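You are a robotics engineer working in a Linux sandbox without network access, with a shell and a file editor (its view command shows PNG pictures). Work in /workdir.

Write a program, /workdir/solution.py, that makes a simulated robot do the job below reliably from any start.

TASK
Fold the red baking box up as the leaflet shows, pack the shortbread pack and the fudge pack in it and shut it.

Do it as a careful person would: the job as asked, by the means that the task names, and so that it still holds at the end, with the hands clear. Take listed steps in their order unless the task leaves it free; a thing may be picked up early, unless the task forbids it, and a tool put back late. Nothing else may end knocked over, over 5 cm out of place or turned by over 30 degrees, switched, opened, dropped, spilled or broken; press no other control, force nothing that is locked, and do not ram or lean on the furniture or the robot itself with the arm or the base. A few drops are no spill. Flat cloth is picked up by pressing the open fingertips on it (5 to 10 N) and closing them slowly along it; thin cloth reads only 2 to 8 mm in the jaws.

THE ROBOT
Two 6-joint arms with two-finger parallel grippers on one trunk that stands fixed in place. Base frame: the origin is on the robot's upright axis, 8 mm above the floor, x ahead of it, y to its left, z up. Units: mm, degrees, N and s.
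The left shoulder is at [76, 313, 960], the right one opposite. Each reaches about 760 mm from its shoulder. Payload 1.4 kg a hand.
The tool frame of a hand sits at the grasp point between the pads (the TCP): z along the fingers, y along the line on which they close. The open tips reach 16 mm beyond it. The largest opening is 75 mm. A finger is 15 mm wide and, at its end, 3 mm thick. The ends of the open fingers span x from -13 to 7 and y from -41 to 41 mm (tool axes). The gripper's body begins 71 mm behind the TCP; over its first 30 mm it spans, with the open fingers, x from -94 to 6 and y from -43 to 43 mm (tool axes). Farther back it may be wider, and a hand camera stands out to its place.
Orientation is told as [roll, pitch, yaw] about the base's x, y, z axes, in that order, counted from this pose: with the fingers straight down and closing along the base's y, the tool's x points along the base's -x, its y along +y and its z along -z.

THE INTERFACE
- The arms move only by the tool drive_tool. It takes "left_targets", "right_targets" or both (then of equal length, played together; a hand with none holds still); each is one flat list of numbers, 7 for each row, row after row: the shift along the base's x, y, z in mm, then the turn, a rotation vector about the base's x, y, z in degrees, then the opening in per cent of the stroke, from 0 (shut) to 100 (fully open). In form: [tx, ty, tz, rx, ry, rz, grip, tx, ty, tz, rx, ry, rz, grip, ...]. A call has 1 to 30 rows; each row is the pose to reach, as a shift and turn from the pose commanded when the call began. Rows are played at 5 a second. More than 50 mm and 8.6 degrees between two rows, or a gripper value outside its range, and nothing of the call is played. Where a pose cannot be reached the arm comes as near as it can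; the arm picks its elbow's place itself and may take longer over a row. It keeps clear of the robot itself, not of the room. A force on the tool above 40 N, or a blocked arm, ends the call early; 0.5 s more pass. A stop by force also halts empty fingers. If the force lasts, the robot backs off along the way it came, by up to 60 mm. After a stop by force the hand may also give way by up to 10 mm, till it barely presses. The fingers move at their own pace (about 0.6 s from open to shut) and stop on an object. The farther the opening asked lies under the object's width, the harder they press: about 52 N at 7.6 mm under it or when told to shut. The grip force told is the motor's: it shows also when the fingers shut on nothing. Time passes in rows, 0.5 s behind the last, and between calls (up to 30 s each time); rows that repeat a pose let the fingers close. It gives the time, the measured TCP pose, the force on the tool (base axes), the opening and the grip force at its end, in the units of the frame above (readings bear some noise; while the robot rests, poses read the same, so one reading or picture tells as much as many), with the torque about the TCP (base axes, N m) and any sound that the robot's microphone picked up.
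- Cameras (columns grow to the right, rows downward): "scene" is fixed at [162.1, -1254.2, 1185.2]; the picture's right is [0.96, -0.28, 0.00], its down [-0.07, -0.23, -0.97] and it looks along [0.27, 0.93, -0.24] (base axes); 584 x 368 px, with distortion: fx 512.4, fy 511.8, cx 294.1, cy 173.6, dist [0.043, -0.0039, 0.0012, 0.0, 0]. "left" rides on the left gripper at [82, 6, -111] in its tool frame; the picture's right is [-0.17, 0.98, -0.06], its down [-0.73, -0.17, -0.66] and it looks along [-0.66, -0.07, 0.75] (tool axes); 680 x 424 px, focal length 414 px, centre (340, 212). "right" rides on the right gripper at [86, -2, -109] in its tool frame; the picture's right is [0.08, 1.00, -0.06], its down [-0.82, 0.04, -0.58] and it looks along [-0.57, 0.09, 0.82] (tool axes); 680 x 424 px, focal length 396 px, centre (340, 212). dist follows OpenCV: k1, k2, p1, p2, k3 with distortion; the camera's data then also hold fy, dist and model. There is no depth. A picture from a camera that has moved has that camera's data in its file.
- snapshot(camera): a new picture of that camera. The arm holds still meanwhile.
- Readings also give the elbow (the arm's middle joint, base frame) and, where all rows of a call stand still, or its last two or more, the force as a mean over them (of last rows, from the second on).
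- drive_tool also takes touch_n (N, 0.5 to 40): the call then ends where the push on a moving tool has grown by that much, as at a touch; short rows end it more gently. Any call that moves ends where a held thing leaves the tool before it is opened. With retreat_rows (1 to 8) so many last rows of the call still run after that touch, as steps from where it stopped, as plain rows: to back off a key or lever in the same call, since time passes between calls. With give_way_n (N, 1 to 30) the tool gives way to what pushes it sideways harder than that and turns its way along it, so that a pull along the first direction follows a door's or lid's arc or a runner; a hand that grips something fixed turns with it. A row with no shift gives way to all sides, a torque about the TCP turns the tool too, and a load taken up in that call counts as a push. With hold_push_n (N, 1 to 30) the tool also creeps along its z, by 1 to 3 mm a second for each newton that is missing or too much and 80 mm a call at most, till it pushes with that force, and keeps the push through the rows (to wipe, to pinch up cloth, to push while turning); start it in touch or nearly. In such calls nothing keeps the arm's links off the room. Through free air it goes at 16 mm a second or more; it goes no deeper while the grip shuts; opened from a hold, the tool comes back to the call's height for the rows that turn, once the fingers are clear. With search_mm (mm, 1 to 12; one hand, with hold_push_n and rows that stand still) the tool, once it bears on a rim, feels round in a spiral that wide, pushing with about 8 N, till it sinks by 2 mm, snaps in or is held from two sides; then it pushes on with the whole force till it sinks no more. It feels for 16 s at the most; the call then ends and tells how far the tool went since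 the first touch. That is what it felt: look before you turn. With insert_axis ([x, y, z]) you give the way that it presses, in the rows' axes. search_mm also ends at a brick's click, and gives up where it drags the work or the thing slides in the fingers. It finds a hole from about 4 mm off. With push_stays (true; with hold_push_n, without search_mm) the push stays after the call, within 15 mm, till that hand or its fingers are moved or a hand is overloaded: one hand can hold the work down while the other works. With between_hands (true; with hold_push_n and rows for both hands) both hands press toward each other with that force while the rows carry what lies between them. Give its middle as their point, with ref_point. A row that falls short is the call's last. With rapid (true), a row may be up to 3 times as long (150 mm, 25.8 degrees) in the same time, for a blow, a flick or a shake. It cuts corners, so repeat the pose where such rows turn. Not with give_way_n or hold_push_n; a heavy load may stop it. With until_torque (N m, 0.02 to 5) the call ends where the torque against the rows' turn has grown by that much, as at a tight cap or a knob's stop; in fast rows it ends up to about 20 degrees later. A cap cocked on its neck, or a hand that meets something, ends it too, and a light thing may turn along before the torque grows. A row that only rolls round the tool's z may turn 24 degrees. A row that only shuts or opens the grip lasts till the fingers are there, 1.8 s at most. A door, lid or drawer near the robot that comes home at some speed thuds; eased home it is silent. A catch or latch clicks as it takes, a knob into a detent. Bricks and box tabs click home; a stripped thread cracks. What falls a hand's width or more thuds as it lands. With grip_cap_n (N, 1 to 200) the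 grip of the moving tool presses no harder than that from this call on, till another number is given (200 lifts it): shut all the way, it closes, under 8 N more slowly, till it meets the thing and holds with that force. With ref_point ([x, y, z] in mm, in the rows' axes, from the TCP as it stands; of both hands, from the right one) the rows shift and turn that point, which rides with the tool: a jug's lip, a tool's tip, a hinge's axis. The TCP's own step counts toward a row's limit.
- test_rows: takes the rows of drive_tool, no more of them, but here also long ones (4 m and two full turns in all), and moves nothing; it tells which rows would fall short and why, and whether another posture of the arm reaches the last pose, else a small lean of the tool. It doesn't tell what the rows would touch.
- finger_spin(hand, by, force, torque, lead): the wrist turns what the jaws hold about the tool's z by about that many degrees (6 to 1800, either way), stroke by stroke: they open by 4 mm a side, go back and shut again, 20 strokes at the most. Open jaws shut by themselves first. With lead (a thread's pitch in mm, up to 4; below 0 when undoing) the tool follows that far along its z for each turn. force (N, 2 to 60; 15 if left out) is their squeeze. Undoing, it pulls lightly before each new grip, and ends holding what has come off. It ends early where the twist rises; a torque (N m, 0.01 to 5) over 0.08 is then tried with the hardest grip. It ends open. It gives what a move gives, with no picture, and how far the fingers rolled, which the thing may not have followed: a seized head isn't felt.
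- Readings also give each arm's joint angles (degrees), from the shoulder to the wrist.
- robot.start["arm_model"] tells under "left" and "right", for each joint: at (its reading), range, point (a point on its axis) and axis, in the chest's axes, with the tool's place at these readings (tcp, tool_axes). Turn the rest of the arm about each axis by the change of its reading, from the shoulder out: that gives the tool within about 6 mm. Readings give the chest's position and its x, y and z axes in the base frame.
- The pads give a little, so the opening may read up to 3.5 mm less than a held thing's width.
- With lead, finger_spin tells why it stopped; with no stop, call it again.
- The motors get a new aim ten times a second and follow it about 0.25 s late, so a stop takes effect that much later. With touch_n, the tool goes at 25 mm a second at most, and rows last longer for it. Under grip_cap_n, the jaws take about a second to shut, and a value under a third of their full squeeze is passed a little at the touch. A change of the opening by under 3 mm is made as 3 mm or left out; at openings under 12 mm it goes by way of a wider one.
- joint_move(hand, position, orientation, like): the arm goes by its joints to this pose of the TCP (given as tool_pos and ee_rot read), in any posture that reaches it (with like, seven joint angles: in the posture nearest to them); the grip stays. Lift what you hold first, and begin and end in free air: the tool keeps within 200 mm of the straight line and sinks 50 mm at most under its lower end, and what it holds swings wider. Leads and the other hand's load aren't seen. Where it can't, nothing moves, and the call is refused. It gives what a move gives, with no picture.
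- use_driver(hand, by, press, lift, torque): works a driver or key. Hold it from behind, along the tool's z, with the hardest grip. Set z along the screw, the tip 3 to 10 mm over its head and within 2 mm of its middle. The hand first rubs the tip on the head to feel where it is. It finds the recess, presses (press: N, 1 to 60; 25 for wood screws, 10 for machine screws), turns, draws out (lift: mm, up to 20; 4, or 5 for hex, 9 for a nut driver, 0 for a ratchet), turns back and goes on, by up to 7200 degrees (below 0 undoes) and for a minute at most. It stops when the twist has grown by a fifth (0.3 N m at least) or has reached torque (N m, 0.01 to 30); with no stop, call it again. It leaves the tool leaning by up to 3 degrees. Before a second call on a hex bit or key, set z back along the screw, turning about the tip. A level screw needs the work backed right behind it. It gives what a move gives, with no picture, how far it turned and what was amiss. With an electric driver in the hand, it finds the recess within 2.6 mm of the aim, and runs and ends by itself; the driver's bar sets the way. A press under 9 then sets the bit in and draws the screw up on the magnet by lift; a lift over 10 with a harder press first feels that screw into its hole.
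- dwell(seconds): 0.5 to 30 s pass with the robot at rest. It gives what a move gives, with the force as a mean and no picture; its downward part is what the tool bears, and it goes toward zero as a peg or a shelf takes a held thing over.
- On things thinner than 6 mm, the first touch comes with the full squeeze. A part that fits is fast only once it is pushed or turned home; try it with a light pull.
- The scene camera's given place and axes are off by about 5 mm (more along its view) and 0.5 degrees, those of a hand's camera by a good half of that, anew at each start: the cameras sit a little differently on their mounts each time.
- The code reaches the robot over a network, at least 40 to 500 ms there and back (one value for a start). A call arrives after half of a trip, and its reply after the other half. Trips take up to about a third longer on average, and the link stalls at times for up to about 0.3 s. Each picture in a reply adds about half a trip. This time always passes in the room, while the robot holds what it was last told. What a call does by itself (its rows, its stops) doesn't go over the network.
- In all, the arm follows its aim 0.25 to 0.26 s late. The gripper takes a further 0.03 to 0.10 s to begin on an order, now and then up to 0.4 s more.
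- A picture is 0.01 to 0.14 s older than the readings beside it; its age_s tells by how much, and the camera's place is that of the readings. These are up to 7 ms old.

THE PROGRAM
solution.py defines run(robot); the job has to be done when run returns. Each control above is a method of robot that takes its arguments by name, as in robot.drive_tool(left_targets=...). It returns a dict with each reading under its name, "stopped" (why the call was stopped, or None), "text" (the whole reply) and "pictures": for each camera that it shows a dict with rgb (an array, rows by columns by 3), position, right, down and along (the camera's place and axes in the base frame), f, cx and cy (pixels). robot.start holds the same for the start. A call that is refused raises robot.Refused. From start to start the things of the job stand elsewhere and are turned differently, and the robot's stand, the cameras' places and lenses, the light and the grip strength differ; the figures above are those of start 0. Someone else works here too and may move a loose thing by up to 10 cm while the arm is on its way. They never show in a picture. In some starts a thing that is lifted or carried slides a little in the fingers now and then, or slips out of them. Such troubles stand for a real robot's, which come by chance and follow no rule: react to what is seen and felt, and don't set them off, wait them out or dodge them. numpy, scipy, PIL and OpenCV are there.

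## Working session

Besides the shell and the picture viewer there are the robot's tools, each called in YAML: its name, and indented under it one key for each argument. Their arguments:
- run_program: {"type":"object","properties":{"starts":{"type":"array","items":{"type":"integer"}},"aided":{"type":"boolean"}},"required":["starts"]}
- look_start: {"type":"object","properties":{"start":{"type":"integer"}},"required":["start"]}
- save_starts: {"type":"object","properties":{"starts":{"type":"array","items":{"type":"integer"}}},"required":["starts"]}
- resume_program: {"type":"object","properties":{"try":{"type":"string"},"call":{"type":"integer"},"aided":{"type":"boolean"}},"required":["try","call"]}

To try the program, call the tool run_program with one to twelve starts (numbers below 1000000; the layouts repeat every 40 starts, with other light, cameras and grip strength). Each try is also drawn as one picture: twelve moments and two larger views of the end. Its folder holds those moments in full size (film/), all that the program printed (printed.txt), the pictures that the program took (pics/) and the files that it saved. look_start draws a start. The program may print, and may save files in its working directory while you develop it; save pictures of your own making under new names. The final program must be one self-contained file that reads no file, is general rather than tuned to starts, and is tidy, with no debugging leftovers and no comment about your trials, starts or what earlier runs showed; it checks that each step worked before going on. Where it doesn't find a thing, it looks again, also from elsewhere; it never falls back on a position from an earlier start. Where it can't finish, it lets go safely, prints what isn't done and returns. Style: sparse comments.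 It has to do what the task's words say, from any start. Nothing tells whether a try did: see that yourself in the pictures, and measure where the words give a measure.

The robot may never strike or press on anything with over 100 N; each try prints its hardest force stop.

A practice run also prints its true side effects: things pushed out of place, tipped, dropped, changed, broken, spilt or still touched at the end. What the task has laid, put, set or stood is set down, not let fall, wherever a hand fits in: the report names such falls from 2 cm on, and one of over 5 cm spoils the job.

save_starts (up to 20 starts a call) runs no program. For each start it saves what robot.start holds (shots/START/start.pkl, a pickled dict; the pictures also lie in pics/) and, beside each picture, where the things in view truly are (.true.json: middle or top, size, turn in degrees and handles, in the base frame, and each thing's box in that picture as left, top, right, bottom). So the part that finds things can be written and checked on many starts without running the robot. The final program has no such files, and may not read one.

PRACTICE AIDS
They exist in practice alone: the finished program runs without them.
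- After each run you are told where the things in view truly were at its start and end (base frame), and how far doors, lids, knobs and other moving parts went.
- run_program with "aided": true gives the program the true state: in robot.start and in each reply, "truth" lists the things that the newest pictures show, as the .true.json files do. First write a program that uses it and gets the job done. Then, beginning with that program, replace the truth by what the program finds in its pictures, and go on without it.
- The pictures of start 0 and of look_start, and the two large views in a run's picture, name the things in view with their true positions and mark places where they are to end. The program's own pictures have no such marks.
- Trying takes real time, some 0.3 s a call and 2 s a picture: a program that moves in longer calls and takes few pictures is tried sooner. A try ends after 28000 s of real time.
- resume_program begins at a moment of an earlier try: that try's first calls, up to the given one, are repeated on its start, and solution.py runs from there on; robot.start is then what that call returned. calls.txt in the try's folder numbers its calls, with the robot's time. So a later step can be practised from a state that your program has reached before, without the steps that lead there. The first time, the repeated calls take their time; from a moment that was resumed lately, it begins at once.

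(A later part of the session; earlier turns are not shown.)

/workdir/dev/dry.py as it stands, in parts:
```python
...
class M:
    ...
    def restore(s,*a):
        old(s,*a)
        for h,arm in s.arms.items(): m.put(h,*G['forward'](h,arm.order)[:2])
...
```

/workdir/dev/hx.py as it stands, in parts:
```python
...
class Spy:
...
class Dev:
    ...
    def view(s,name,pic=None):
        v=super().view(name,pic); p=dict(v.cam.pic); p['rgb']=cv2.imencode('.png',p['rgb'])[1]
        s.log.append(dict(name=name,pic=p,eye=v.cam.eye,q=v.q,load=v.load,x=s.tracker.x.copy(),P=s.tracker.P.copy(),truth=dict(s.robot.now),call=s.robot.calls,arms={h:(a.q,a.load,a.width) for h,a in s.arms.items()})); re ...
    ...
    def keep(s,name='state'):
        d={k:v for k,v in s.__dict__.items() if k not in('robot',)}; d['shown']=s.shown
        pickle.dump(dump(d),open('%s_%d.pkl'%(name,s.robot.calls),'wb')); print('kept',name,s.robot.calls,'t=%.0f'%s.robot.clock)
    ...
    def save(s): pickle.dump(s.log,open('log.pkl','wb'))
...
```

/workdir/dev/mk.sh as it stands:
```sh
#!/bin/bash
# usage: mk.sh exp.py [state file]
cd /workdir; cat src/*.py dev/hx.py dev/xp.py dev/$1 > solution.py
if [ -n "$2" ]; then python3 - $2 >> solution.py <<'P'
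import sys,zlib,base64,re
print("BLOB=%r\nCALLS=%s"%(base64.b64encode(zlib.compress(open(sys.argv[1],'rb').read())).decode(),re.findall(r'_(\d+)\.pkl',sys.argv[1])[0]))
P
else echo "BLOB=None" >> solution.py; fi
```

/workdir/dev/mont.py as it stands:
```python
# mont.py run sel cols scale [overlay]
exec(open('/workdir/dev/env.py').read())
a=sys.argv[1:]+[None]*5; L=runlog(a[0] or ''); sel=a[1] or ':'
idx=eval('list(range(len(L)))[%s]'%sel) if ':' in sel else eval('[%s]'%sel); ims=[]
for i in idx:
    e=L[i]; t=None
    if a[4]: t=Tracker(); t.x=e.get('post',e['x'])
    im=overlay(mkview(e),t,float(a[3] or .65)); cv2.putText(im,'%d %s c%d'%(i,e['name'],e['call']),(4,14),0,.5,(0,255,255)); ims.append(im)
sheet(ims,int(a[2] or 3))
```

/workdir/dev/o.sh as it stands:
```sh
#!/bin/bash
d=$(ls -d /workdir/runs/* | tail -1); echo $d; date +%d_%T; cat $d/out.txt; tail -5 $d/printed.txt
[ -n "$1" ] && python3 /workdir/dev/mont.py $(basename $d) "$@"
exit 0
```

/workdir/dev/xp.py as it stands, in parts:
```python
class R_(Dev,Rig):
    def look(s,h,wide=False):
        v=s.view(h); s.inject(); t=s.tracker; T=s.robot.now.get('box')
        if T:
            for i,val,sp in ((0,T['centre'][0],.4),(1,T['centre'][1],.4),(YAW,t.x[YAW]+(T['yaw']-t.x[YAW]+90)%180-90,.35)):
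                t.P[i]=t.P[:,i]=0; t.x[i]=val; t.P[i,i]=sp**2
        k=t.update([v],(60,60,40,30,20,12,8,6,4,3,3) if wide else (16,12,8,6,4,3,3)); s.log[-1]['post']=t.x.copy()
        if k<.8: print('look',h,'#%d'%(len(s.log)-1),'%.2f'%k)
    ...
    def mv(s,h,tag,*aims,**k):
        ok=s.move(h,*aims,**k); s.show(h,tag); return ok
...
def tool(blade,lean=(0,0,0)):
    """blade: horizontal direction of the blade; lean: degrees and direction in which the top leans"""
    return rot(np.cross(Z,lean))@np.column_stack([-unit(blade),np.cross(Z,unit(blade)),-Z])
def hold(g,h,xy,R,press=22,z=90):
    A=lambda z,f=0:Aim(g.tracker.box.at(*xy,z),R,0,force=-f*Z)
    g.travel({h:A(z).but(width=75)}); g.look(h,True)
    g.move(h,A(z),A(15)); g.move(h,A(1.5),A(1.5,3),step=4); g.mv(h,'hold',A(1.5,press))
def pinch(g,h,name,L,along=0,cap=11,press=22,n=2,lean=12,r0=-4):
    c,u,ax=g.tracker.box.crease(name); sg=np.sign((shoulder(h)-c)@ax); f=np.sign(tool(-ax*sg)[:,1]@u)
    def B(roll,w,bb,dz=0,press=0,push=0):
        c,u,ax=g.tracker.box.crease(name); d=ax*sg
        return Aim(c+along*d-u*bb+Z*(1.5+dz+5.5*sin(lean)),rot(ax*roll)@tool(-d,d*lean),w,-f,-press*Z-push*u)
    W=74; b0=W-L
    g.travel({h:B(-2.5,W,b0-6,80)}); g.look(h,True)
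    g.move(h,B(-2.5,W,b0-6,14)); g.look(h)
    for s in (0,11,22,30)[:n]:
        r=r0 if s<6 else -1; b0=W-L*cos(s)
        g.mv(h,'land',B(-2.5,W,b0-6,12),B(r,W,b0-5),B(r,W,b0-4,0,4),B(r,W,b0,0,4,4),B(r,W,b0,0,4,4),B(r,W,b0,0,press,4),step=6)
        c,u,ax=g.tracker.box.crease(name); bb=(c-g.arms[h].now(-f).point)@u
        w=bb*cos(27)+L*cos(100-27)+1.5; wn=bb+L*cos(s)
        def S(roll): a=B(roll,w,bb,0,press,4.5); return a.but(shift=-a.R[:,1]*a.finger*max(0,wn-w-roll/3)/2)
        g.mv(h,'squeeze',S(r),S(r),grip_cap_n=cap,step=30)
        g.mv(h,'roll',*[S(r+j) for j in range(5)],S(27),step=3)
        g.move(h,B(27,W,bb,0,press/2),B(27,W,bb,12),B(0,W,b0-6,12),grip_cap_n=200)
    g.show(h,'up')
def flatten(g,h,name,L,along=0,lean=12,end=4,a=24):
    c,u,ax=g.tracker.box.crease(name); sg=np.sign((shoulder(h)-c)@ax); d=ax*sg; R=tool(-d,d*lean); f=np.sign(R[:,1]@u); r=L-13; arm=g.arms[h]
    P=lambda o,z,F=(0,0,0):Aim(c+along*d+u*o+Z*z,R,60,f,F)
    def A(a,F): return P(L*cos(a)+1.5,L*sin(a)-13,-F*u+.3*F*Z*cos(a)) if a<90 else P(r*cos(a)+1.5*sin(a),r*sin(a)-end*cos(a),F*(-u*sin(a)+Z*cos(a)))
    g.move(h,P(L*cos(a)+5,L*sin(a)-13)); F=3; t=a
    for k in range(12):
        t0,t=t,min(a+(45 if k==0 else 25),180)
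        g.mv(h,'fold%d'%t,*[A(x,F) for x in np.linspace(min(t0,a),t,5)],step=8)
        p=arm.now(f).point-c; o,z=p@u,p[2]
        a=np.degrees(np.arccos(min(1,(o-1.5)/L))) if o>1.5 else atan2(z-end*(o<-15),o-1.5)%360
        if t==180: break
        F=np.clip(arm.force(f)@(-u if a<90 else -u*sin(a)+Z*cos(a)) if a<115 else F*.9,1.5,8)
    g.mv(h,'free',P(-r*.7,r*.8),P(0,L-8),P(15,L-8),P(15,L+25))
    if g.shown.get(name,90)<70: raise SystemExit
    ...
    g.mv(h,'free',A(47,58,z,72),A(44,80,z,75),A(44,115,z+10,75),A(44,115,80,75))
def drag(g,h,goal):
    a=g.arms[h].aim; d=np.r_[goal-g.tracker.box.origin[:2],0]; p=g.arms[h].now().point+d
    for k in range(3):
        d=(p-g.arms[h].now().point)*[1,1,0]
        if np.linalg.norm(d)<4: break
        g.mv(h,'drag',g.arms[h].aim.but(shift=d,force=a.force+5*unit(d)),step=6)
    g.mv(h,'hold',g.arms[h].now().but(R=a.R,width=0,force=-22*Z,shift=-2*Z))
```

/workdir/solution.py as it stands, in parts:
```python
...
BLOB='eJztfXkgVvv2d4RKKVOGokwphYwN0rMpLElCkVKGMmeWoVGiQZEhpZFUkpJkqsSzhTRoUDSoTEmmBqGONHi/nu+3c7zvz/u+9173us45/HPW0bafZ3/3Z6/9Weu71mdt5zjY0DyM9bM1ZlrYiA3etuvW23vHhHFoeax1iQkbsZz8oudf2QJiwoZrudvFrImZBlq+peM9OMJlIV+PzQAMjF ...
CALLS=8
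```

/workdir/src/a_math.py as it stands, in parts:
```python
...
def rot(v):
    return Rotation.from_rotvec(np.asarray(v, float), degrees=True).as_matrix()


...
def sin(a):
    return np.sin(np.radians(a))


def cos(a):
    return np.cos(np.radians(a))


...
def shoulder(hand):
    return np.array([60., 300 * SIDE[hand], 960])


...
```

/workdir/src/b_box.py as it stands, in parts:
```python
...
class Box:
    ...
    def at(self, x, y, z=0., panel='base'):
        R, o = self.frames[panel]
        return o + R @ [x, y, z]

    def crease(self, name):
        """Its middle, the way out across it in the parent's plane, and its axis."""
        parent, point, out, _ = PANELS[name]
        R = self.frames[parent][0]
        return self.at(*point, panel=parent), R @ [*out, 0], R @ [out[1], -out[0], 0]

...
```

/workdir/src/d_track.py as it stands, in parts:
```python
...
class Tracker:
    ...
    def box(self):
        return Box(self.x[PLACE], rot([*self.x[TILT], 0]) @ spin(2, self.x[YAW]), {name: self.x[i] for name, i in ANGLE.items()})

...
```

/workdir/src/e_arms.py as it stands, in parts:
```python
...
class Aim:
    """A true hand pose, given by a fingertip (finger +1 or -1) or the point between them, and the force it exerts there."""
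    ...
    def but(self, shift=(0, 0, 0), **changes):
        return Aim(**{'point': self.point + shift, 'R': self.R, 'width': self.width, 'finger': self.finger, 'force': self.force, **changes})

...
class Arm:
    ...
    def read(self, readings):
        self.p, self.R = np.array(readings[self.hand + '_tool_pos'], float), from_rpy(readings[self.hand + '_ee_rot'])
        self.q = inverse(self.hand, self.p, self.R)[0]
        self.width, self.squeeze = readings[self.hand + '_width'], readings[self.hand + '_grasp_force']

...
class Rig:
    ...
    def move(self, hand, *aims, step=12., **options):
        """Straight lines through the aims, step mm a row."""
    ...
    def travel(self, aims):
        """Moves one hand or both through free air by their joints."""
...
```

```bash
cd /workdir/dev; ./o.sh -4: 2 .8
```

```text
/workdir/runs/043_start51
04_14:13:15
14 land r at (64 -49 6) e (3 1 4) r (-1 -2 1) F (-4.3 0.3 -21.4) |22 w75/0 
15 squeeze r at (77 -52 6) e (-5 -2 5) r (-2 -1 1) F (-5.8 0.7 -23.8) |24 w57/5 
16 roll r at (83 -52 7) e (8 -2 -1) r (0 -3 1) F (-9.3 -0.1 -15.8) |19 w49/8  RS=34.7
18 land r at (58 -49 6) e (-2 1 3) r (0 -0 -0) F (-4.1 -0.1 -22.2) |22 w74/0  RS=12.9
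19 squeeze r at (57 -50 6) e (-18 0 3) r (-0 1 -0) F (-6.0 0.2 -23.3) |24 w74/13  RS=11.9
20 roll r at (61 -53 7) e (-8 -3 -1) r (0 0 0) F (-5.5 0.2 -22.3) |22 w63/9  RS=56.7
21 up r at (64 -51 16) e (-1 -1 1) r (-0 0 0) F (0.1 0.1 -0.5) |7 w73/0  RS=25.9
23 fold69 r at (111 -48 30) e (6 2 -1) r (1 -1 -0) F (-4.1 -0.4 2.0) |9 w60/2  back=2.8 RS=56.4 LBE=2.6 dB(-0 0 4 -1 3)
24 fold85 r at (89 -52 32) e (-2 -2 -3) r (-0 1 -0) F (-4.1 0.0 1.4) |9 w60/2  back=-0.0 RS=82.0 LBE=1.3 dB(-2 0 0 -1 0)
25 fold113 r at (82 -52 32) e (8 -2 -1) r (-0 -1 -0) F (-4.6 0.4 -0.8) |8 w60/3  RS=91.4 dB(-2 0 0 -1 0)
26 fold124 r at (80 -53 32) e (12 -3 1) r (0 -2 -0) F (-5.2 0.5 -1.5) |8 w60/2  RS=94.6 dB(-3 0 0 -2 0)
27 fold128 r at (74 -53 31) e (8 -3 1) r (-0 -2 -0) F (-5.3 0.6 -2.8) |10 w60/2  RS=103.0 dB(-4 0 0 -2 0)
28 fold138 r at (66 -53 28) e (5 -3 2) r (-1 -1 -0) F (-4.5 0.6 -5.1) |7 w60/2  RS=120.0 dB(-5 0 0 -2 0)
29 fold157 r at (70 -52 22) e (15 -2 5) r (-0 -3 -0) F (-3.9 0.7 -5.1) |7 w60/2  RS=117.2 dB(-5 0 0 -2 0)
30 fold159 r at (75 -52 18) e (21 -2 2) r (-0 -4 -0) F (-4.7 0.6 -2.4) |5 w60/2  RS=103.3 dB(-5 0 0 -2 0)
31 fold151 r at (71 -52 18) e (14 -2 -2) r (-0 -2 -0) F (-4.2 0.5 -1.5) |7 w60/2  RS=100.7 dB(-9 0 0 -4 0)
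32 fold164 r at (73 -52 13) e (19 -2 0) r (0 -4 -0) F (-4.0 0.4 -0.4) |4 w60/2  RS=94.7 dB(-9 0 0 -4 0)
33 fold164 r at (71 -53 13) e (17 -3 -0) r (-0 -3 -1) F (-3.4 0.6 -0.8) |5 w60/2  dB(-10 0 0 -4 0)
34 fold176 r at (72 -52 9) e (20 -2 3) r (0 -4 -1) F (-2.6 0.6 -1.6) |3 w60/1  RS=94.2 dB(-10 0 0 -4 0)
35 free r at (101 -52 71) e (-0 -2 -2) r (-0 0 0) F (0.0 0.2 0.4) |3 w60/0  RS=65.4 dB(-11 0 0 -4 0)
```

```bash
cd /workdir/dev; cat > x1.py <<'E'
def run(robot):
    g=R_(Spy(robot)); g.restore(BLOB,CALLS)
    try:
        a=g.arms['left'].aim; g.move('left',a.but(force=(0,0,0)),a.but(shift=60*Z,force=(0,0,0)))
        hold(g,'left',(-22,72),tool(X,28*Y),24,60)
        h='right'; name='right side'; L=47.7
        pinch(g,h,name,L,55); g.look(h); g.keep()
        c,u,ax=g.tracker.box.crease(name); d=-Y; R=tool(-d,d*12); f=np.sign(R[:,1]@u); r=38
        P=lambda o,z,F=(0,0,0):Aim(c+55*d+u*o+Z*z,R,60,f,F)
        def A(a,F): return P(L*cos(a)+1.5,L*sin(a)-10,-F*u+.2*F*Z*cos(a)) if a<90 else P(r*cos(a)+1.5*sin(a),r*sin(a)-4*cos(a),F*(-u*sin(a)+Z*cos(a)))
        g.mv(h,'a',A(25,0),A(35,2),A(55,4),A(75,4),A(90,4),step=6)
        for a,F in ((105,4.5),(120,5),(130,5.5),(140,6),(150,6),(160,6),(170,6),(180,7)):
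            g.mv(h,'a%d'%a,A(a,F),step=3)
        g.mv(h,'free',P(-r*.7,r*.8),P(0,L-8),P(15,L-8),P(15,L+25)); g.keep()
    except SystemExit: pass
    finally: g.save()
E
./mk.sh x1.py runs/041_start51/state_8.pkl; python3 dry.py 11
```

```text
calls 26 rows 182
```

resume_program:
  try: "041_start51"
  call: 8
  aided: true

```text
start 51: the program ran to its end; ended at 78 s after 30 calls; force stops 0; side effects: baking box is still touched; picture: runs/044_start51/film.png
truly, at the start (base frame, mm): red baking box middle [349.0, -44.0, 743.0], turned 1.0 degrees; shortbread pack middle [352.0, -476.0, 751.0], turned 47.0 degrees; red baking box inside top [349.0, -42.0, 744.0], turned 1.0 degrees; fudge pack middle [570.0, 185.0, 751.0], turned 167.0 degrees; red baking box inner wall middle [352.0, -214.0, 743.0], turned to 0.0 degrees (shut 90.0, open 0.0); red baking box wall top middle [351.0, -187.0, 743.0], turned to -0.0 degrees (shut 90.0, open 0.0); red baking box front wall middle [351.0, -160.0, 743.0], turned to -0.0 degrees (shut 90.0, open 0.0); red baking box left front ear middle [241.0, -163.0, 743.0], turned to -0.0 degrees (shut 90.0, open 0.0); red baking box lid flap middle [343.0, 288.0, 743.0], turned to 0.0 degrees (shut 90.0, open 0.0); red baking box right front ear middle [462.0, -160.0, 743.0], turned to -0.0 degrees (shut 90.0, open 0.0); red baking box left side middle [238.0, -46.0, 743.0], turned to 0.0 degrees (shut 90.0, open 0.0); red baking box right side middle [460.0, -42.0, 743.0], turned to 0.0 degrees (shut 90.0, open 0.0); red baking box left lid wing middle [244.0, 184.0, 743.0], turned to 0.0 degrees (shut 90.0, open 0.0); red baking box lid middle [345.0, 182.0, 743.0], turned to 0.0 degrees (shut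 90.0, open 0.0); leaflet middle [650.0, -171.0, 874.0], turned -89.0 degrees; red baking box right lid wing middle [446.0, 187.0, 743.0], turned to 0.0 degrees (shut 90.0, open 0.0)
truly, at the end (base frame, mm): red baking box middle [383.0, -33.0, 743.0], turned 0.0 degrees; shortbread pack middle [352.0, -476.0, 751.0], turned 47.0 degrees; red baking box inside top [383.0, -31.0, 744.0], turned 0.0 degrees; fudge pack middle [575.0, 186.0, 751.0], turned 167.0 degrees; red baking box back wall middle [382.0, 83.0, 743.0], turned to 0.0 degrees (shut 90.0, open 0.0); red baking box right side middle [474.0, -33.0, 767.0], turned to 79.7 degrees (shut 90.0, open 0.0); red baking box right front ear middle [475.0, -150.0, 767.0], turned to -1.2 degrees (shut 90.0, open 0.0); red baking box left back ear middle [272.0, 82.0, 743.0], turned to 0.0 degrees (shut 90.0, open 0.0); red baking box left side middle [272.0, -33.0, 743.0], turned to 0.0 degrees (shut 90.0, open 0.0); red baking box right back ear middle [474.0, 83.0, 766.0], turned to -1.2 degrees (shut 90.0, open 0.0); red baking box front wall middle [383.0, -149.0, 743.0], turned to 0.0 degrees (shut 90.0, open 0.0); red baking box wall top middle [383.0, -176.0, 743.0], turned to 0.0 degrees (shut 90.0, open 0.0); red baking box lid middle [382.0, 193.0, 743.0], turned to -0.0 degrees (shut 90.0, open 0.0); red baking box inner wall middle [383.0, -203.0, 743.0], turned to -0.0 degrees (shut 90.0, open 0.0); red baking box left lid wing middle [281.0, 196.0, 743.0], turned to 0.0 degrees (shut 90.0, open 0.0); red baking box right lid wing middle [482.0, 197.0, 743.0], turned to 0.1 degrees (shut 90.0, open 0.0)
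truly, parts that move: red baking box inner wall turns from 90 (shut) to 0 (open) degrees: 0 at the start, 0 to 0 on the way, -0 at the end; red baking box wall top turns from 90 (shut) to 0 (open) degrees: -0 at the start, -0 to -0 on the way, 0 at the end; red baking box front wall turns from 90 (shut) to 0 (open) degrees: -0 at the start, -0 to -0 on the way, 0 at the end; red baking box left front ear turns from 90 (shut) to 0 (open) degrees: -0 at the start, -0 to -0 on the way, 0 at the end; red baking box lid flap turns from 90 (shut) to 0 (open) degrees: 0 at the start, 0 to 0 on the way, -0 at the end; red baking box right front ear turns from 90 (shut) to 0 (open) degrees: -0 at the start, -8.4 to -0 on the way, -1.2 at the end; red baking box left side turns from 90 (shut) to 0 (open) degrees: 0 at the start, 0 to 0 on the way, 0 at the end; red baking box right side turns from 90 (shut) to 0 (open) degrees: 0 at the start, 0 to 138.5 on the way, 79.7 at the end
```

```bash
cd /workdir/dev; ./o.sh
```

```text
/workdir/runs/044_start51
04_14:15:30
14 hold l at (-26 69 4) e (-4 -3 3) r (-1 1 -1) F (0.6 0.7 -24.8) |27 w0/35 
20 land r at (63 -54 6) e (3 1 3) r (-1 -2 1) F (-4.2 0.2 -21.0) |21 w74/0 
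21 squeeze r at (72 -55 6) e (-9 -0 5) r (-2 -2 1) F (-6.0 0.6 -23.0) |24 w63/6 
22 roll r at (78 -57 7) e (3 -2 -1) r (0 -2 1) F (-7.6 0.1 -18.6) |20 w53/8  RS=36.0
24 land r at (57 -55 6) e (-2 0 3) r (-0 -0 -0) F (-4.1 -0.1 -22.1) |23 w74/0  RS=13.7
25 squeeze r at (57 -56 5) e (-18 -1 3) r (-0 0 -0) F (-6.0 0.2 -22.6) |24 w74/14  RS=13.2
26 roll r at (62 -58 7) e (-7 -3 -2) r (-0 -0 -0) F (-5.9 0.3 -22.4) |21 w62/8  RS=58.0
27 up r at (64 -56 15) e (-1 -1 1) r (-0 0 -0) F (0.1 0.2 -0.2) |9 w74/0  RS=26.8
kept state 28 t=59
29 a r at (91 -54 39) e (4 1 1) r (0 -1 0) F (-4.3 -0.1 0.0) |8 w60/2  RS=83.5
30 a105 r at (84 -54 40) e (6 1 2) r (0 -1 0) F (-5.1 -0.1 -0.7) |8 w60/2  RS=93.7
31 a120 r at (67 -55 35) e (-1 0 0) r (-0 -0 0) F (-4.3 0.0 -2.8) |9 w60/2  RS=121.2
32 a130 r at (61 -55 30) e (-2 0 -1) r (0 1 0) F (-3.9 -0.2 -3.4) |7 w60/1  RS=134.5 RFE=-0.5 RBE=-0.5
33 a140 r at (60 -55 29) e (2 0 2) r (-0 -0 0) F (-3.7 0.1 -5.7) |10 w60/1  RS=136.4 RFE=-3.6 RBE=-3.5
34 a150 r at (59 -55 29) e (5 0 6) r (0 -1 -0) F (-3.0 0.2 -7.0) |8 w60/1  RS=137.7 RFE=-6.5 RBE=-6.5
35 a160 r at (62 -54 25) e (11 1 8) r (-0 -2 -0) F (-2.5 0.4 -8.2) |10 w60/1  RS=138.5 RFE=-8.4 RBE=-8.4
36 a170 r at (72 -50 18) e (23 5 7) r (1 -5 -0) F (-3.4 0.0 -5.6) |7 w60/2  RS=135.3 RFE=-3.6 RBE=-3.6
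37 a180 r at (76 -48 13) e (29 7 9) r (1 -6 0) F (-2.7 -0.0 -6.7) |9 w60/2  RS=132.1 RFE=-1.2 RBE=-1.2
38 free r at (101 -57 71) e (0 -2 -1) r (-0 0 -0) F (-0.2 0.2 0.5) |2 w60/0  RS=79.7
kept state 38 t=78
```

```bash
cd /workdir/dev; python3 - <<'E'
s=open('xp.py').read()
s=s[:s.index('def flatten')]+'''def flatten(g,h,name,L,along=0,lean=12,top=138,M=195):
    c,u,ax=g.tracker.box.crease(name); sg=np.sign((shoulder(h)-c)@ax); d=ax*sg; R=tool(-d,d*lean); f=np.sign(R[:,1]@u); r=L-10
    P=lambda o,z,F=(0,0,0):Aim(c+along*d+u*o+Z*z,R,60,f,F)
    def A(a,F): return P(L*cos(a)+1.5,L*sin(a)-10,-F*u+.2*F*Z*cos(a)) if a<90 else P(r*cos(a)+1.5*sin(a),r*sin(a)-4*cos(a),F*(-u*sin(a)+Z*cos(a)))
    g.mv(h,'upright',A(25,0),A(35,2),A(55,M/L),A(75,M/L),A(90,M/L),step=6)
    g.mv(h,'over',*[A(a,M/r*.95) for a in (105,120,135)],step=4)
    g.mv(h,'flat',*[A(a,M/r*.95) for a in np.linspace(135,top,4)],step=4)
    g.mv(h,'free',A(135,2.5),P(0,L-8),P(20,L-8),P(20,L+25))
    if g.shown.get(name,90)<70: raise SystemExit
def ear(g,h,s,e,lean=15,z=24,w=9):
    b=g.tracker.box; d=e*b.R[:,1]; R=tool(-d,d*lean); f=-np.sign(R[:,1]@b.R[:,0]*s)
    A=lambda x,y,z,w,F=(0,0):Aim(g.tracker.box.at(s*x,e*y,z),R,w,f,b.R@[s*F[0],e*F[1],0])
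    g.travel({h:A(50,126,80,75)}); g.look(h)
    g.move(h,A(112,126,70,10),A(112,126,z,10))
    g.mv(h,'in1',A(88,126,z,15,(-1,0)),A(72,124,z,35,(-1.5,0)),step=5)
    g.mv(h,'in2',A(55,116,z,60,(-1,0)),A(46,100,z,75,(-.3,.5)),step=5)
    g.mv(h,'in3',A(44,80,z,75,(0,.7)),A(49,64,z,75,(0,.7)),step=6)
    if w: g.mv(h,'squeeze',A(52,58,z,66),A(88-w,56,z,w),step=3)
    g.mv(h,'free',A(47,60,z,75),A(44,80,z,75),A(44,115,z+10,75),A(44,115,80,75))
'''+s[s.index('def drag'):]
s=s.replace("g.mv(h,'land',B(-2.5","g.move(h,B(-2.5").replace("g.mv(h,'squeeze',S(r)","g.move(h,S(r)")
open('xp.py','w').write(s)
E
cat > x1.py <<'E'
def run(robot):
    g=R_(Spy(robot)); g.restore(BLOB,CALLS)
    try:
        n='left side'; pinch(g,'right',n,47.7,55,cap=9); flatten(g,'right',n,47.7,55)
        g.keep()
        for s in (1,-1): ear(g,'right',s,-1,w=0)
        g.keep()
        pinch(g,'right','inner',44.3,0,n=2); g.look('right')
        g.keep(); g.view('scene')
    except SystemExit: pass
    finally: g.save()
E
./mk.sh x1.py runs/044_start51/state_38.pkl; python3 dry.py 11
```

```text
calls 38 rows 312
```

resume_program:
  try: "044_start51"
  call: 38
  aided: true

```text
start 51: the program ran to its end; ended at 178 s after 45 calls; force stops 0; side effects: baking box is still touched; picture: runs/045_start51/film.png
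truly, at the start (base frame, mm): red baking box middle [349.0, -44.0, 743.0], turned 1.0 degrees; shortbread pack middle [352.0, -476.0, 751.0], turned 47.0 degrees; red baking box inside top [349.0, -42.0, 744.0], turned 1.0 degrees; fudge pack middle [570.0, 185.0, 751.0], turned 167.0 degrees; red baking box inner wall middle [352.0, -214.0, 743.0], turned to 0.0 degrees (shut 90.0, open 0.0); red baking box wall top middle [351.0, -187.0, 743.0], turned to -0.0 degrees (shut 90.0, open 0.0); red baking box front wall middle [351.0, -160.0, 743.0], turned to -0.0 degrees (shut 90.0, open 0.0); red baking box left front ear middle [241.0, -163.0, 743.0], turned to -0.0 degrees (shut 90.0, open 0.0); red baking box lid flap middle [343.0, 288.0, 743.0], turned to 0.0 degrees (shut 90.0, open 0.0); red baking box right front ear middle [462.0, -160.0, 743.0], turned to -0.0 degrees (shut 90.0, open 0.0); red baking box left side middle [238.0, -46.0, 743.0], turned to 0.0 degrees (shut 90.0, open 0.0); red baking box right side middle [460.0, -42.0, 743.0], turned to 0.0 degrees (shut 90.0, open 0.0); red baking box left lid wing middle [244.0, 184.0, 743.0], turned to 0.0 degrees (shut 90.0, open 0.0); red baking box lid middle [345.0, 182.0, 743.0], turned to 0.0 degrees (shut 90.0, open 0.0); leaflet middle [650.0, -171.0, 874.0], turned -89.0 degrees; red baking box right lid wing middle [446.0, 187.0, 743.0], turned to 0.0 degrees (shut 90.0, open 0.0)
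truly, at the end (base frame, mm): red baking box middle [386.0, -32.0, 743.0], turned 1.0 degrees; shortbread pack middle [352.0, -476.0, 751.0], turned 47.0 degrees; red baking box inside top [386.0, -30.0, 744.0], turned 1.0 degrees; fudge pack middle [576.0, 185.0, 751.0], turned 167.0 degrees; red baking box inner wall middle [389.0, -200.0, 752.0], turned to 22.4 degrees (shut 90.0, open 0.0); red baking box wall top middle [388.0, -175.0, 743.0], turned to 0.8 degrees (shut 90.0, open 0.0); red baking box back wall middle [383.0, 84.0, 743.0], turned to 0.0 degrees (shut 90.0, open 0.0); red baking box front wall middle [388.0, -148.0, 743.0], turned to -0.0 degrees (shut 90.0, open 0.0); red baking box left back ear middle [286.0, 81.0, 764.0], turned to -1.2 degrees (shut 90.0, open 0.0); red baking box left front ear middle [293.0, -151.0, 766.0], turned to 4.9 degrees (shut 90.0, open 0.0); red baking box left side middle [289.0, -34.0, 765.0], turned to 64.4 degrees (shut 90.0, open 0.0); red baking box right front ear middle [482.0, -148.0, 766.0], turned to 5.2 degrees (shut 90.0, open 0.0); red baking box right back ear middle [480.0, 85.0, 764.0], turned to -1.1 degrees (shut 90.0, open 0.0); red baking box right side middle [482.0, -30.0, 765.0], turned to 64.6 degrees (shut 90.0, open 0.0); red baking box lid middle [381.0, 194.0, 743.0], turned to -0.0 degrees (shut 90.0, open 0.0); red baking box left lid wing middle [280.0, 195.0, 743.0], turned to 0.0 degrees (shut 90.0, open 0.0)
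truly, parts that move: red baking box inner wall turns from 90 (shut) to 0 (open) degrees: 0 at the start, 0 to 51.6 on the way, 22.4 at the end; red baking box wall top turns from 90 (shut) to 0 (open) degrees: -0 at the start, -0 to 11 on the way, 0.8 at the end; red baking box front wall turns from 90 (shut) to 0 (open) degrees: -0 at the start, -5.9 to 0.2 on the way, -0 at the end; red baking box left front ear turns from 90 (shut) to 0 (open) degrees: -0 at the start, -2.7 to 16.9 on the way, 4.9 at the end; red baking box lid flap turns from 90 (shut) to 0 (open) degrees: 0 at the start, 0 to 0 on the way, -0 at the end; red baking box right front ear turns from 90 (shut) to 0 (open) degrees: -0 at the start, -8.4 to 17.2 on the way, 5.2 at the end; red baking box left side turns from 90 (shut) to 0 (open) degrees: 0 at the start, 0 to 135.8 on the way, 64.4 at the end; red baking box right side turns from 90 (shut) to 0 (open) degrees: 0 at the start, 0 to 138.5 on the way, 64.6 at the end
```

```bash
cd /workdir/dev; ./o.sh -4: 2 .8
```

```text
/workdir/runs/045_start51
04_14:19:51
45 roll r at (-80 -57 6) e (-1 -2 -2) r (-1 2 -0) F (6.4 -0.1 -22.6) |27 w54/10  LS=36.6
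49 roll r at (-66 -53 6) e (2 2 -3) r (-0 1 0) F (6.2 -0.2 -21.9) |26 w61/5  LS=57.4
50 up r at (-67 -54 14) e (-2 1 -0) r (0 0 0) F (0.0 -0.2 0.2) |5 w74/0  LS=26.2
51 upright r at (-92 -55 40) e (-4 0 2) r (0 1 -0) F (4.7 -0.2 -2.2) |10 w60/2  LS=84.6
52 over r at (-60 -54 29) e (1 1 -0) r (0 -0 -0) F (3.4 -0.1 -3.2) |9 w60/2  LBE=-0.5 LS=134.5 LFE=-0.5 dB(1 -0 0 -0 0)
53 flat r at (-59 -54 29) e (0 1 1) r (0 -0 -0) F (3.3 -0.1 -3.8) |10 w60/1  LBE=-2.6 LS=135.8 LFE=-2.7 dB(1 -0 0 -0 0)
54 free r at (-105 -55 73) e (1 0 -0) r (0 -0 0) F (-0.1 -0.1 -0.0) |2 w60/0  LBE=-1.2 LS=74.4 LFE=-1.2 dB(1 -0 0 -0 0)
kept state 54 t=116
58 in1 r at (78 -128 21) e (6 -4 -3) r (-0 -1 -0) F (-2.5 0.4 1.8) |3 w34/0  RFE=16.6 front=-1.2 inner=0.6 RS=99.5
59 in2 r at (70 -128 24) e (24 -28 0) r (-4 -4 -1) F (-3.0 3.6 0.0) |7 w74/0  RFE=17.2 back=1.2 rim=1.7 front=-5.3 inner=2.4 RS=110.1 dB(-1 0 2 -0 1)
60 in3 r at (79 -92 31) e (30 -28 7) r (-5 -6 -1) F (-3.4 4.0 -2.0) |5 w74/0  back=0.7 RFE=13.2 RS=107.9 front=-3.1 inner=1.5 dB(-1 0 1 -0 1)
61 free r at (45 -118 80) e (1 -3 -0) r (-0 -0 0) F (-0.1 0.4 -0.3) |2 w75/0  back=0.0 RFE=4.4 front=0.2 rim=0.6 RS=79.7 dB(-2 0 0 -0 0)
65 in1 r at (-78 -126 23) e (-6 -2 -1) r (-0 1 0) F (2.3 0.1 -1.3) |7 w35/0  LFE=16.6 back=0.5 LS=102.2 front=-2.1 dB(1 0 1 0 0)
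66 in2 r at (-70 -127 23) e (-24 -27 -1) r (-5 5 -2) F (3.1 2.6 -5.8) |13 w74/0  back=1.3 LS=112.2 front=-5.9 rim=2.2 inner=2.4 dB(3 1 2 1 1)
67 in3 r at (-77 -117 19) e (-28 -53 -5) r (-11 5 -4) F (1.9 5.8 -4.2) |10 w75/0  LFE=11.6 LS=113.6 front=-4.0 rim=1.4 inner=1.8 dB(3 1 1 1 1)
68 free r at (-47 -112 80) e (-3 3 0) r (1 0 0) F (0.3 -0.7 0.4) |2 w75/0  back=0.0 LFE=4.4 LS=74.5 front=0.1 rim=0.4 dB(3 1 0 1 0)
kept state 68 t=146
76 roll r at (-3 -123 7) e (-3 7 -1) r (-0 1 0) F (0.3 5.9 -23.7) |26 w64/8  inner=32.1 rim=11.0 RFE=4.9 LS=71.2 RS=71.5 dB(1 -0 0 -0 0)
80 roll r at (-1 -117 7) e (-1 7 -1) r (-0 1 -0) F (0.3 5.5 -24.5) |27 w65/8  inner=51.6 rim=5.3 LFE=4.9 LS=64.6 RS=65.0 dB(1 -0 0 -0 0)
81 up r at (-2 -122 13) e (-2 0 -1) r (-0 0 0) F (-0.0 -0.3 1.2) |5 w74/0  inner=22.4 rim=0.8 dB(1 -0 0 -0 0)
kept state 82 t=176
```

```bash
cd /workdir/dev; python3 - <<'E'
s=open('xp.py').read()
s=s[:s.index('def ear')]+'''def ear(g,h,s,e,lean=38,z=12,w=9):
    b=g.tracker.box; d=e*b.R[:,1]; u=b.R[:,0]*s; R=tool(-d,d*lean); f=-np.sign(R[:,1]@u)
    A=lambda x,y,z,w,roll=0,F=(0,0):Aim(g.tracker.box.at(s*x,e*y,z),rot(np.cross(Z,u)*roll)@R,w,f,b.R@[s*F[0],e*F[1],0])
    g.travel({h:A(50,126,80,75)}); g.look(h)
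    g.move(h,A(116,130,60,0,10),A(108,130,z,0,18))
    g.mv(h,'in1',A(91,130,z,0,18,(-.5,0)),A(72,127,z,0,18,(-1.8,0)),step=5)
    g.mv(h,'in2',A(54,118,z,0,18,(-1,-.5)),A(44,102,z,0,18,(-.3,-1)),step=5)
    g.mv(h,'in3',A(44,104,z+6,20),A(44,104,z+6,75),A(44,80,z+6,75,0,(0,-1)),A(49,64,z+6,75,0,(0,-1)),step=6)
    if w: g.mv(h,'squeeze',A(52,58,z+6,66),A(88-w,54,z+6,w),step=3)
    g.mv(h,'free',A(47,60,z+6,75),A(44,80,z+10,75),A(44,115,z+20,75),A(44,115,80,75))
'''+s[s.index('def drag'):]
open('xp.py','w').write(s)
E
cat > x1.py <<'E'
def run(robot):
    g=R_(Spy(robot)); g.restore(BLOB,CALLS)
    try:
        for s in (1,-1): ear(g,'right',s,-1,w=42)
        g.keep()
        pinch(g,'right','inner',44.3,0,n=1); g.look('right')
        g.keep(); g.view('scene')
    except SystemExit: pass
    finally: g.save()
E
./mk.sh x1.py runs/045_start51/state_54.pkl; python3 dry.py 11
```

```text
calls 22 rows 203
```

resume_program:
  try: "045_start51"
  call: 54
  aided: true

```text
start 51: the program ran to its end; ended at 179 s after 27 calls; force stops 0; side effects: baking box is still touched; picture: runs/046_start51/film.png
truly, at the start (base frame, mm): red baking box middle [349.0, -44.0, 743.0], turned 1.0 degrees; shortbread pack middle [352.0, -476.0, 751.0], turned 47.0 degrees; red baking box inside top [349.0, -42.0, 744.0], turned 1.0 degrees; fudge pack middle [570.0, 185.0, 751.0], turned 167.0 degrees; red baking box inner wall middle [352.0, -214.0, 743.0], turned to 0.0 degrees (shut 90.0, open 0.0); red baking box wall top middle [351.0, -187.0, 743.0], turned to -0.0 degrees (shut 90.0, open 0.0); red baking box front wall middle [351.0, -160.0, 743.0], turned to -0.0 degrees (shut 90.0, open 0.0); red baking box left front ear middle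 [241.0, -163.0, 743.0], turned to -0.0 degrees (shut 90.0, open 0.0); red baking box lid flap middle [343.0, 288.0, 743.0], turned to 0.0 degrees (shut 90.0, open 0.0); red baking box right front ear middle [462.0, -160.0, 743.0], turned to -0.0 degrees (shut 90.0, open 0.0); red baking box left side middle [238.0, -46.0, 743.0], turned to 0.0 degrees (shut 90.0, open 0.0); red baking box right side middle [460.0, -42.0, 743.0], turned to 0.0 degrees (shut 90.0, open 0.0); red baking box left lid wing middle [244.0, 184.0, 743.0], turned to 0.0 degrees (shut 90.0, open 0.0); red baking box lid middle [345.0, 182.0, 743.0], turned to 0.0 degrees (shut 90.0, open 0.0); leaflet middle [650.0, -171.0, 874.0], turned -89.0 degrees; red baking box right lid wing middle [446.0, 187.0, 743.0], turned to 0.0 degrees (shut 90.0, open 0.0)
truly, at the end (base frame, mm): red baking box middle [384.0, -33.0, 743.0], turned 0.0 degrees; shortbread pack middle [352.0, -476.0, 751.0], turned 47.0 degrees; red baking box inside top [384.0, -32.0, 744.0], turned 0.0 degrees; fudge pack middle [576.0, 186.0, 751.0], turned 167.0 degrees; red baking box inner wall middle [385.0, -203.0, 746.0], turned to 7.5 degrees (shut 90.0, open 0.0); red baking box wall top middle [385.0, -176.0, 743.0], turned to 0.1 degrees (shut 90.0, open 0.0); red baking box back wall middle [383.0, 82.0, 743.0], turned to 0.0 degrees (shut 90.0, open 0.0); red baking box front wall middle [385.0, -149.0, 743.0], turned to -0.0 degrees (shut 90.0, open 0.0); red baking box left front ear middle [307.0, -137.0, 777.0], turned to 59.9 degrees (shut 90.0, open 0.0); red baking box right front ear middle [449.0, -130.0, 773.0], turned to 73.0 degrees (shut 90.0, open 0.0); red baking box left side middle [285.0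, -34.0, 764.0], turned to 58.7 degrees (shut 90.0, open 0.0); red baking box right back ear middle [475.0, 83.0, 766.0], turned to -1.1 degrees (shut 90.0, open 0.0); red baking box right side middle [476.0, -33.0, 767.0], turned to 77.1 degrees (shut 90.0, open 0.0); red baking box lid middle [382.0, 193.0, 743.0], turned to -0.0 degrees (shut 90.0, open 0.0); red baking box left lid wing middle [281.0, 195.0, 743.0], turned to 0.0 degrees (shut 90.0, open 0.0); red baking box right lid wing middle [483.0, 197.0, 743.0], turned to 0.1 degrees (shut 90.0, open 0.0)
truly, parts that move: red baking box inner wall turns from 90 (shut) to 0 (open) degrees: 0 at the start, 0 to 25.9 on the way, 7.5 at the end; red baking box wall top turns from 90 (shut) to 0 (open) degrees: -0 at the start, -0 to 14.4 on the way, 0.1 at the end; red baking box front wall turns from 90 (shut) to 0 (open) degrees: -0 at the start, -0.1 to -0 on the way, -0 at the end; red baking box left front ear turns from 90 (shut) to 0 (open) degrees: -0 at the start, -2.7 to 138.6 on the way, 59.9 at the end; red baking box lid flap turns from 90 (shut) to 0 (open) degrees: 0 at the start, 0 to 0 on the way, 0 at the end; red baking box right front ear turns from 90 (shut) to 0 (open) degrees: -0 at the start, -1.2 to 132.1 on the way, 73 at the end; red baking box left side turns from 90 (shut) to 0 (open) degrees: 0 at the start, 0 to 135.8 on the way, 58.7 at the end; red baking box right side turns from 90 (shut) to 0 (open) degrees: 0 at the start, 0 to 85.4 on the way, 77.1 at the end
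```

```bash
cd /workdir/dev; ./o.sh -4: 2 .8
```

```text
/workdir/runs/046_start51
04_14:22:56
  ! 57 {'the right forearm leant on something, up to 6 N': ''}
58 in1 r at (63 -128 8) e (-9 -1 -4) r (-0 2 -0) F (-1.0 -0.2 0.8) |11 w0/39  RFE=36.9
59 in2 r at (41 -101 10) e (-3 1 -2) r (0 1 0) F (0.1 0.7 0.0) |6 w0/39  RFE=81.0 RS=80.4
60 in3 r at (47 -61 20) e (-2 3 2) r (0 1 0) F (0.4 0.5 0.1) |3 w75/0  RFE=125.7 RS=72.6
61 squeeze r at (50 -58 16) e (4 -4 -2) r (-0 -0 -0) F (-0.5 0.9 -1.2) |5 w42/1  RFE=132.1 RS=85.4
62 free r at (45 -116 78) e (1 -1 -2) r (-0 0 -0) F (-0.0 0.2 0.1) |2 w74/0  RFE=73.0 RS=77.1
66 in1 r at (-66 -127 13) e (6 0 1) r (-0 -1 0) F (1.4 0.1 -0.4) |5 w0/39  LFE=37.2 LS=78.9
67 in2 r at (-42 -99 13) e (2 3 1) r (1 -1 0) F (-0.7 -0.4 1.7) |3 w0/39  LFE=84.5 LS=80.1
68 in3 r at (-49 -62 17) e (0 2 -1) r (1 -0 0) F (0.1 0.7 -1.3) |2 w75/0  LFE=127.6 LS=70.9
69 squeeze r at (-53 -57 14) e (-7 -3 -4) r (-1 2 -0) F (0.5 -0.3 2.0) |4 w42/0  LFE=138.6 LS=80.5
70 free r at (-42 -116 81) e (2 -1 1) r (-0 -1 0) F (0.1 0.8 -1.6) |2 w75/0  LFE=59.9 LS=58.7
kept state 70 t=159
78 roll r at (-3 -126 7) e (-3 5 -1) r (-1 1 -0) F (0.3 6.0 -24.1) |27 w62/9  inner=25.9 rim=14.4
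79 up r at (-1 -124 13) e (-1 -1 -2) r (-0 -0 0) F (-0.3 -0.1 1.0) |4 w74/0  inner=7.5 rim=0.1
kept state 80 t=178
```

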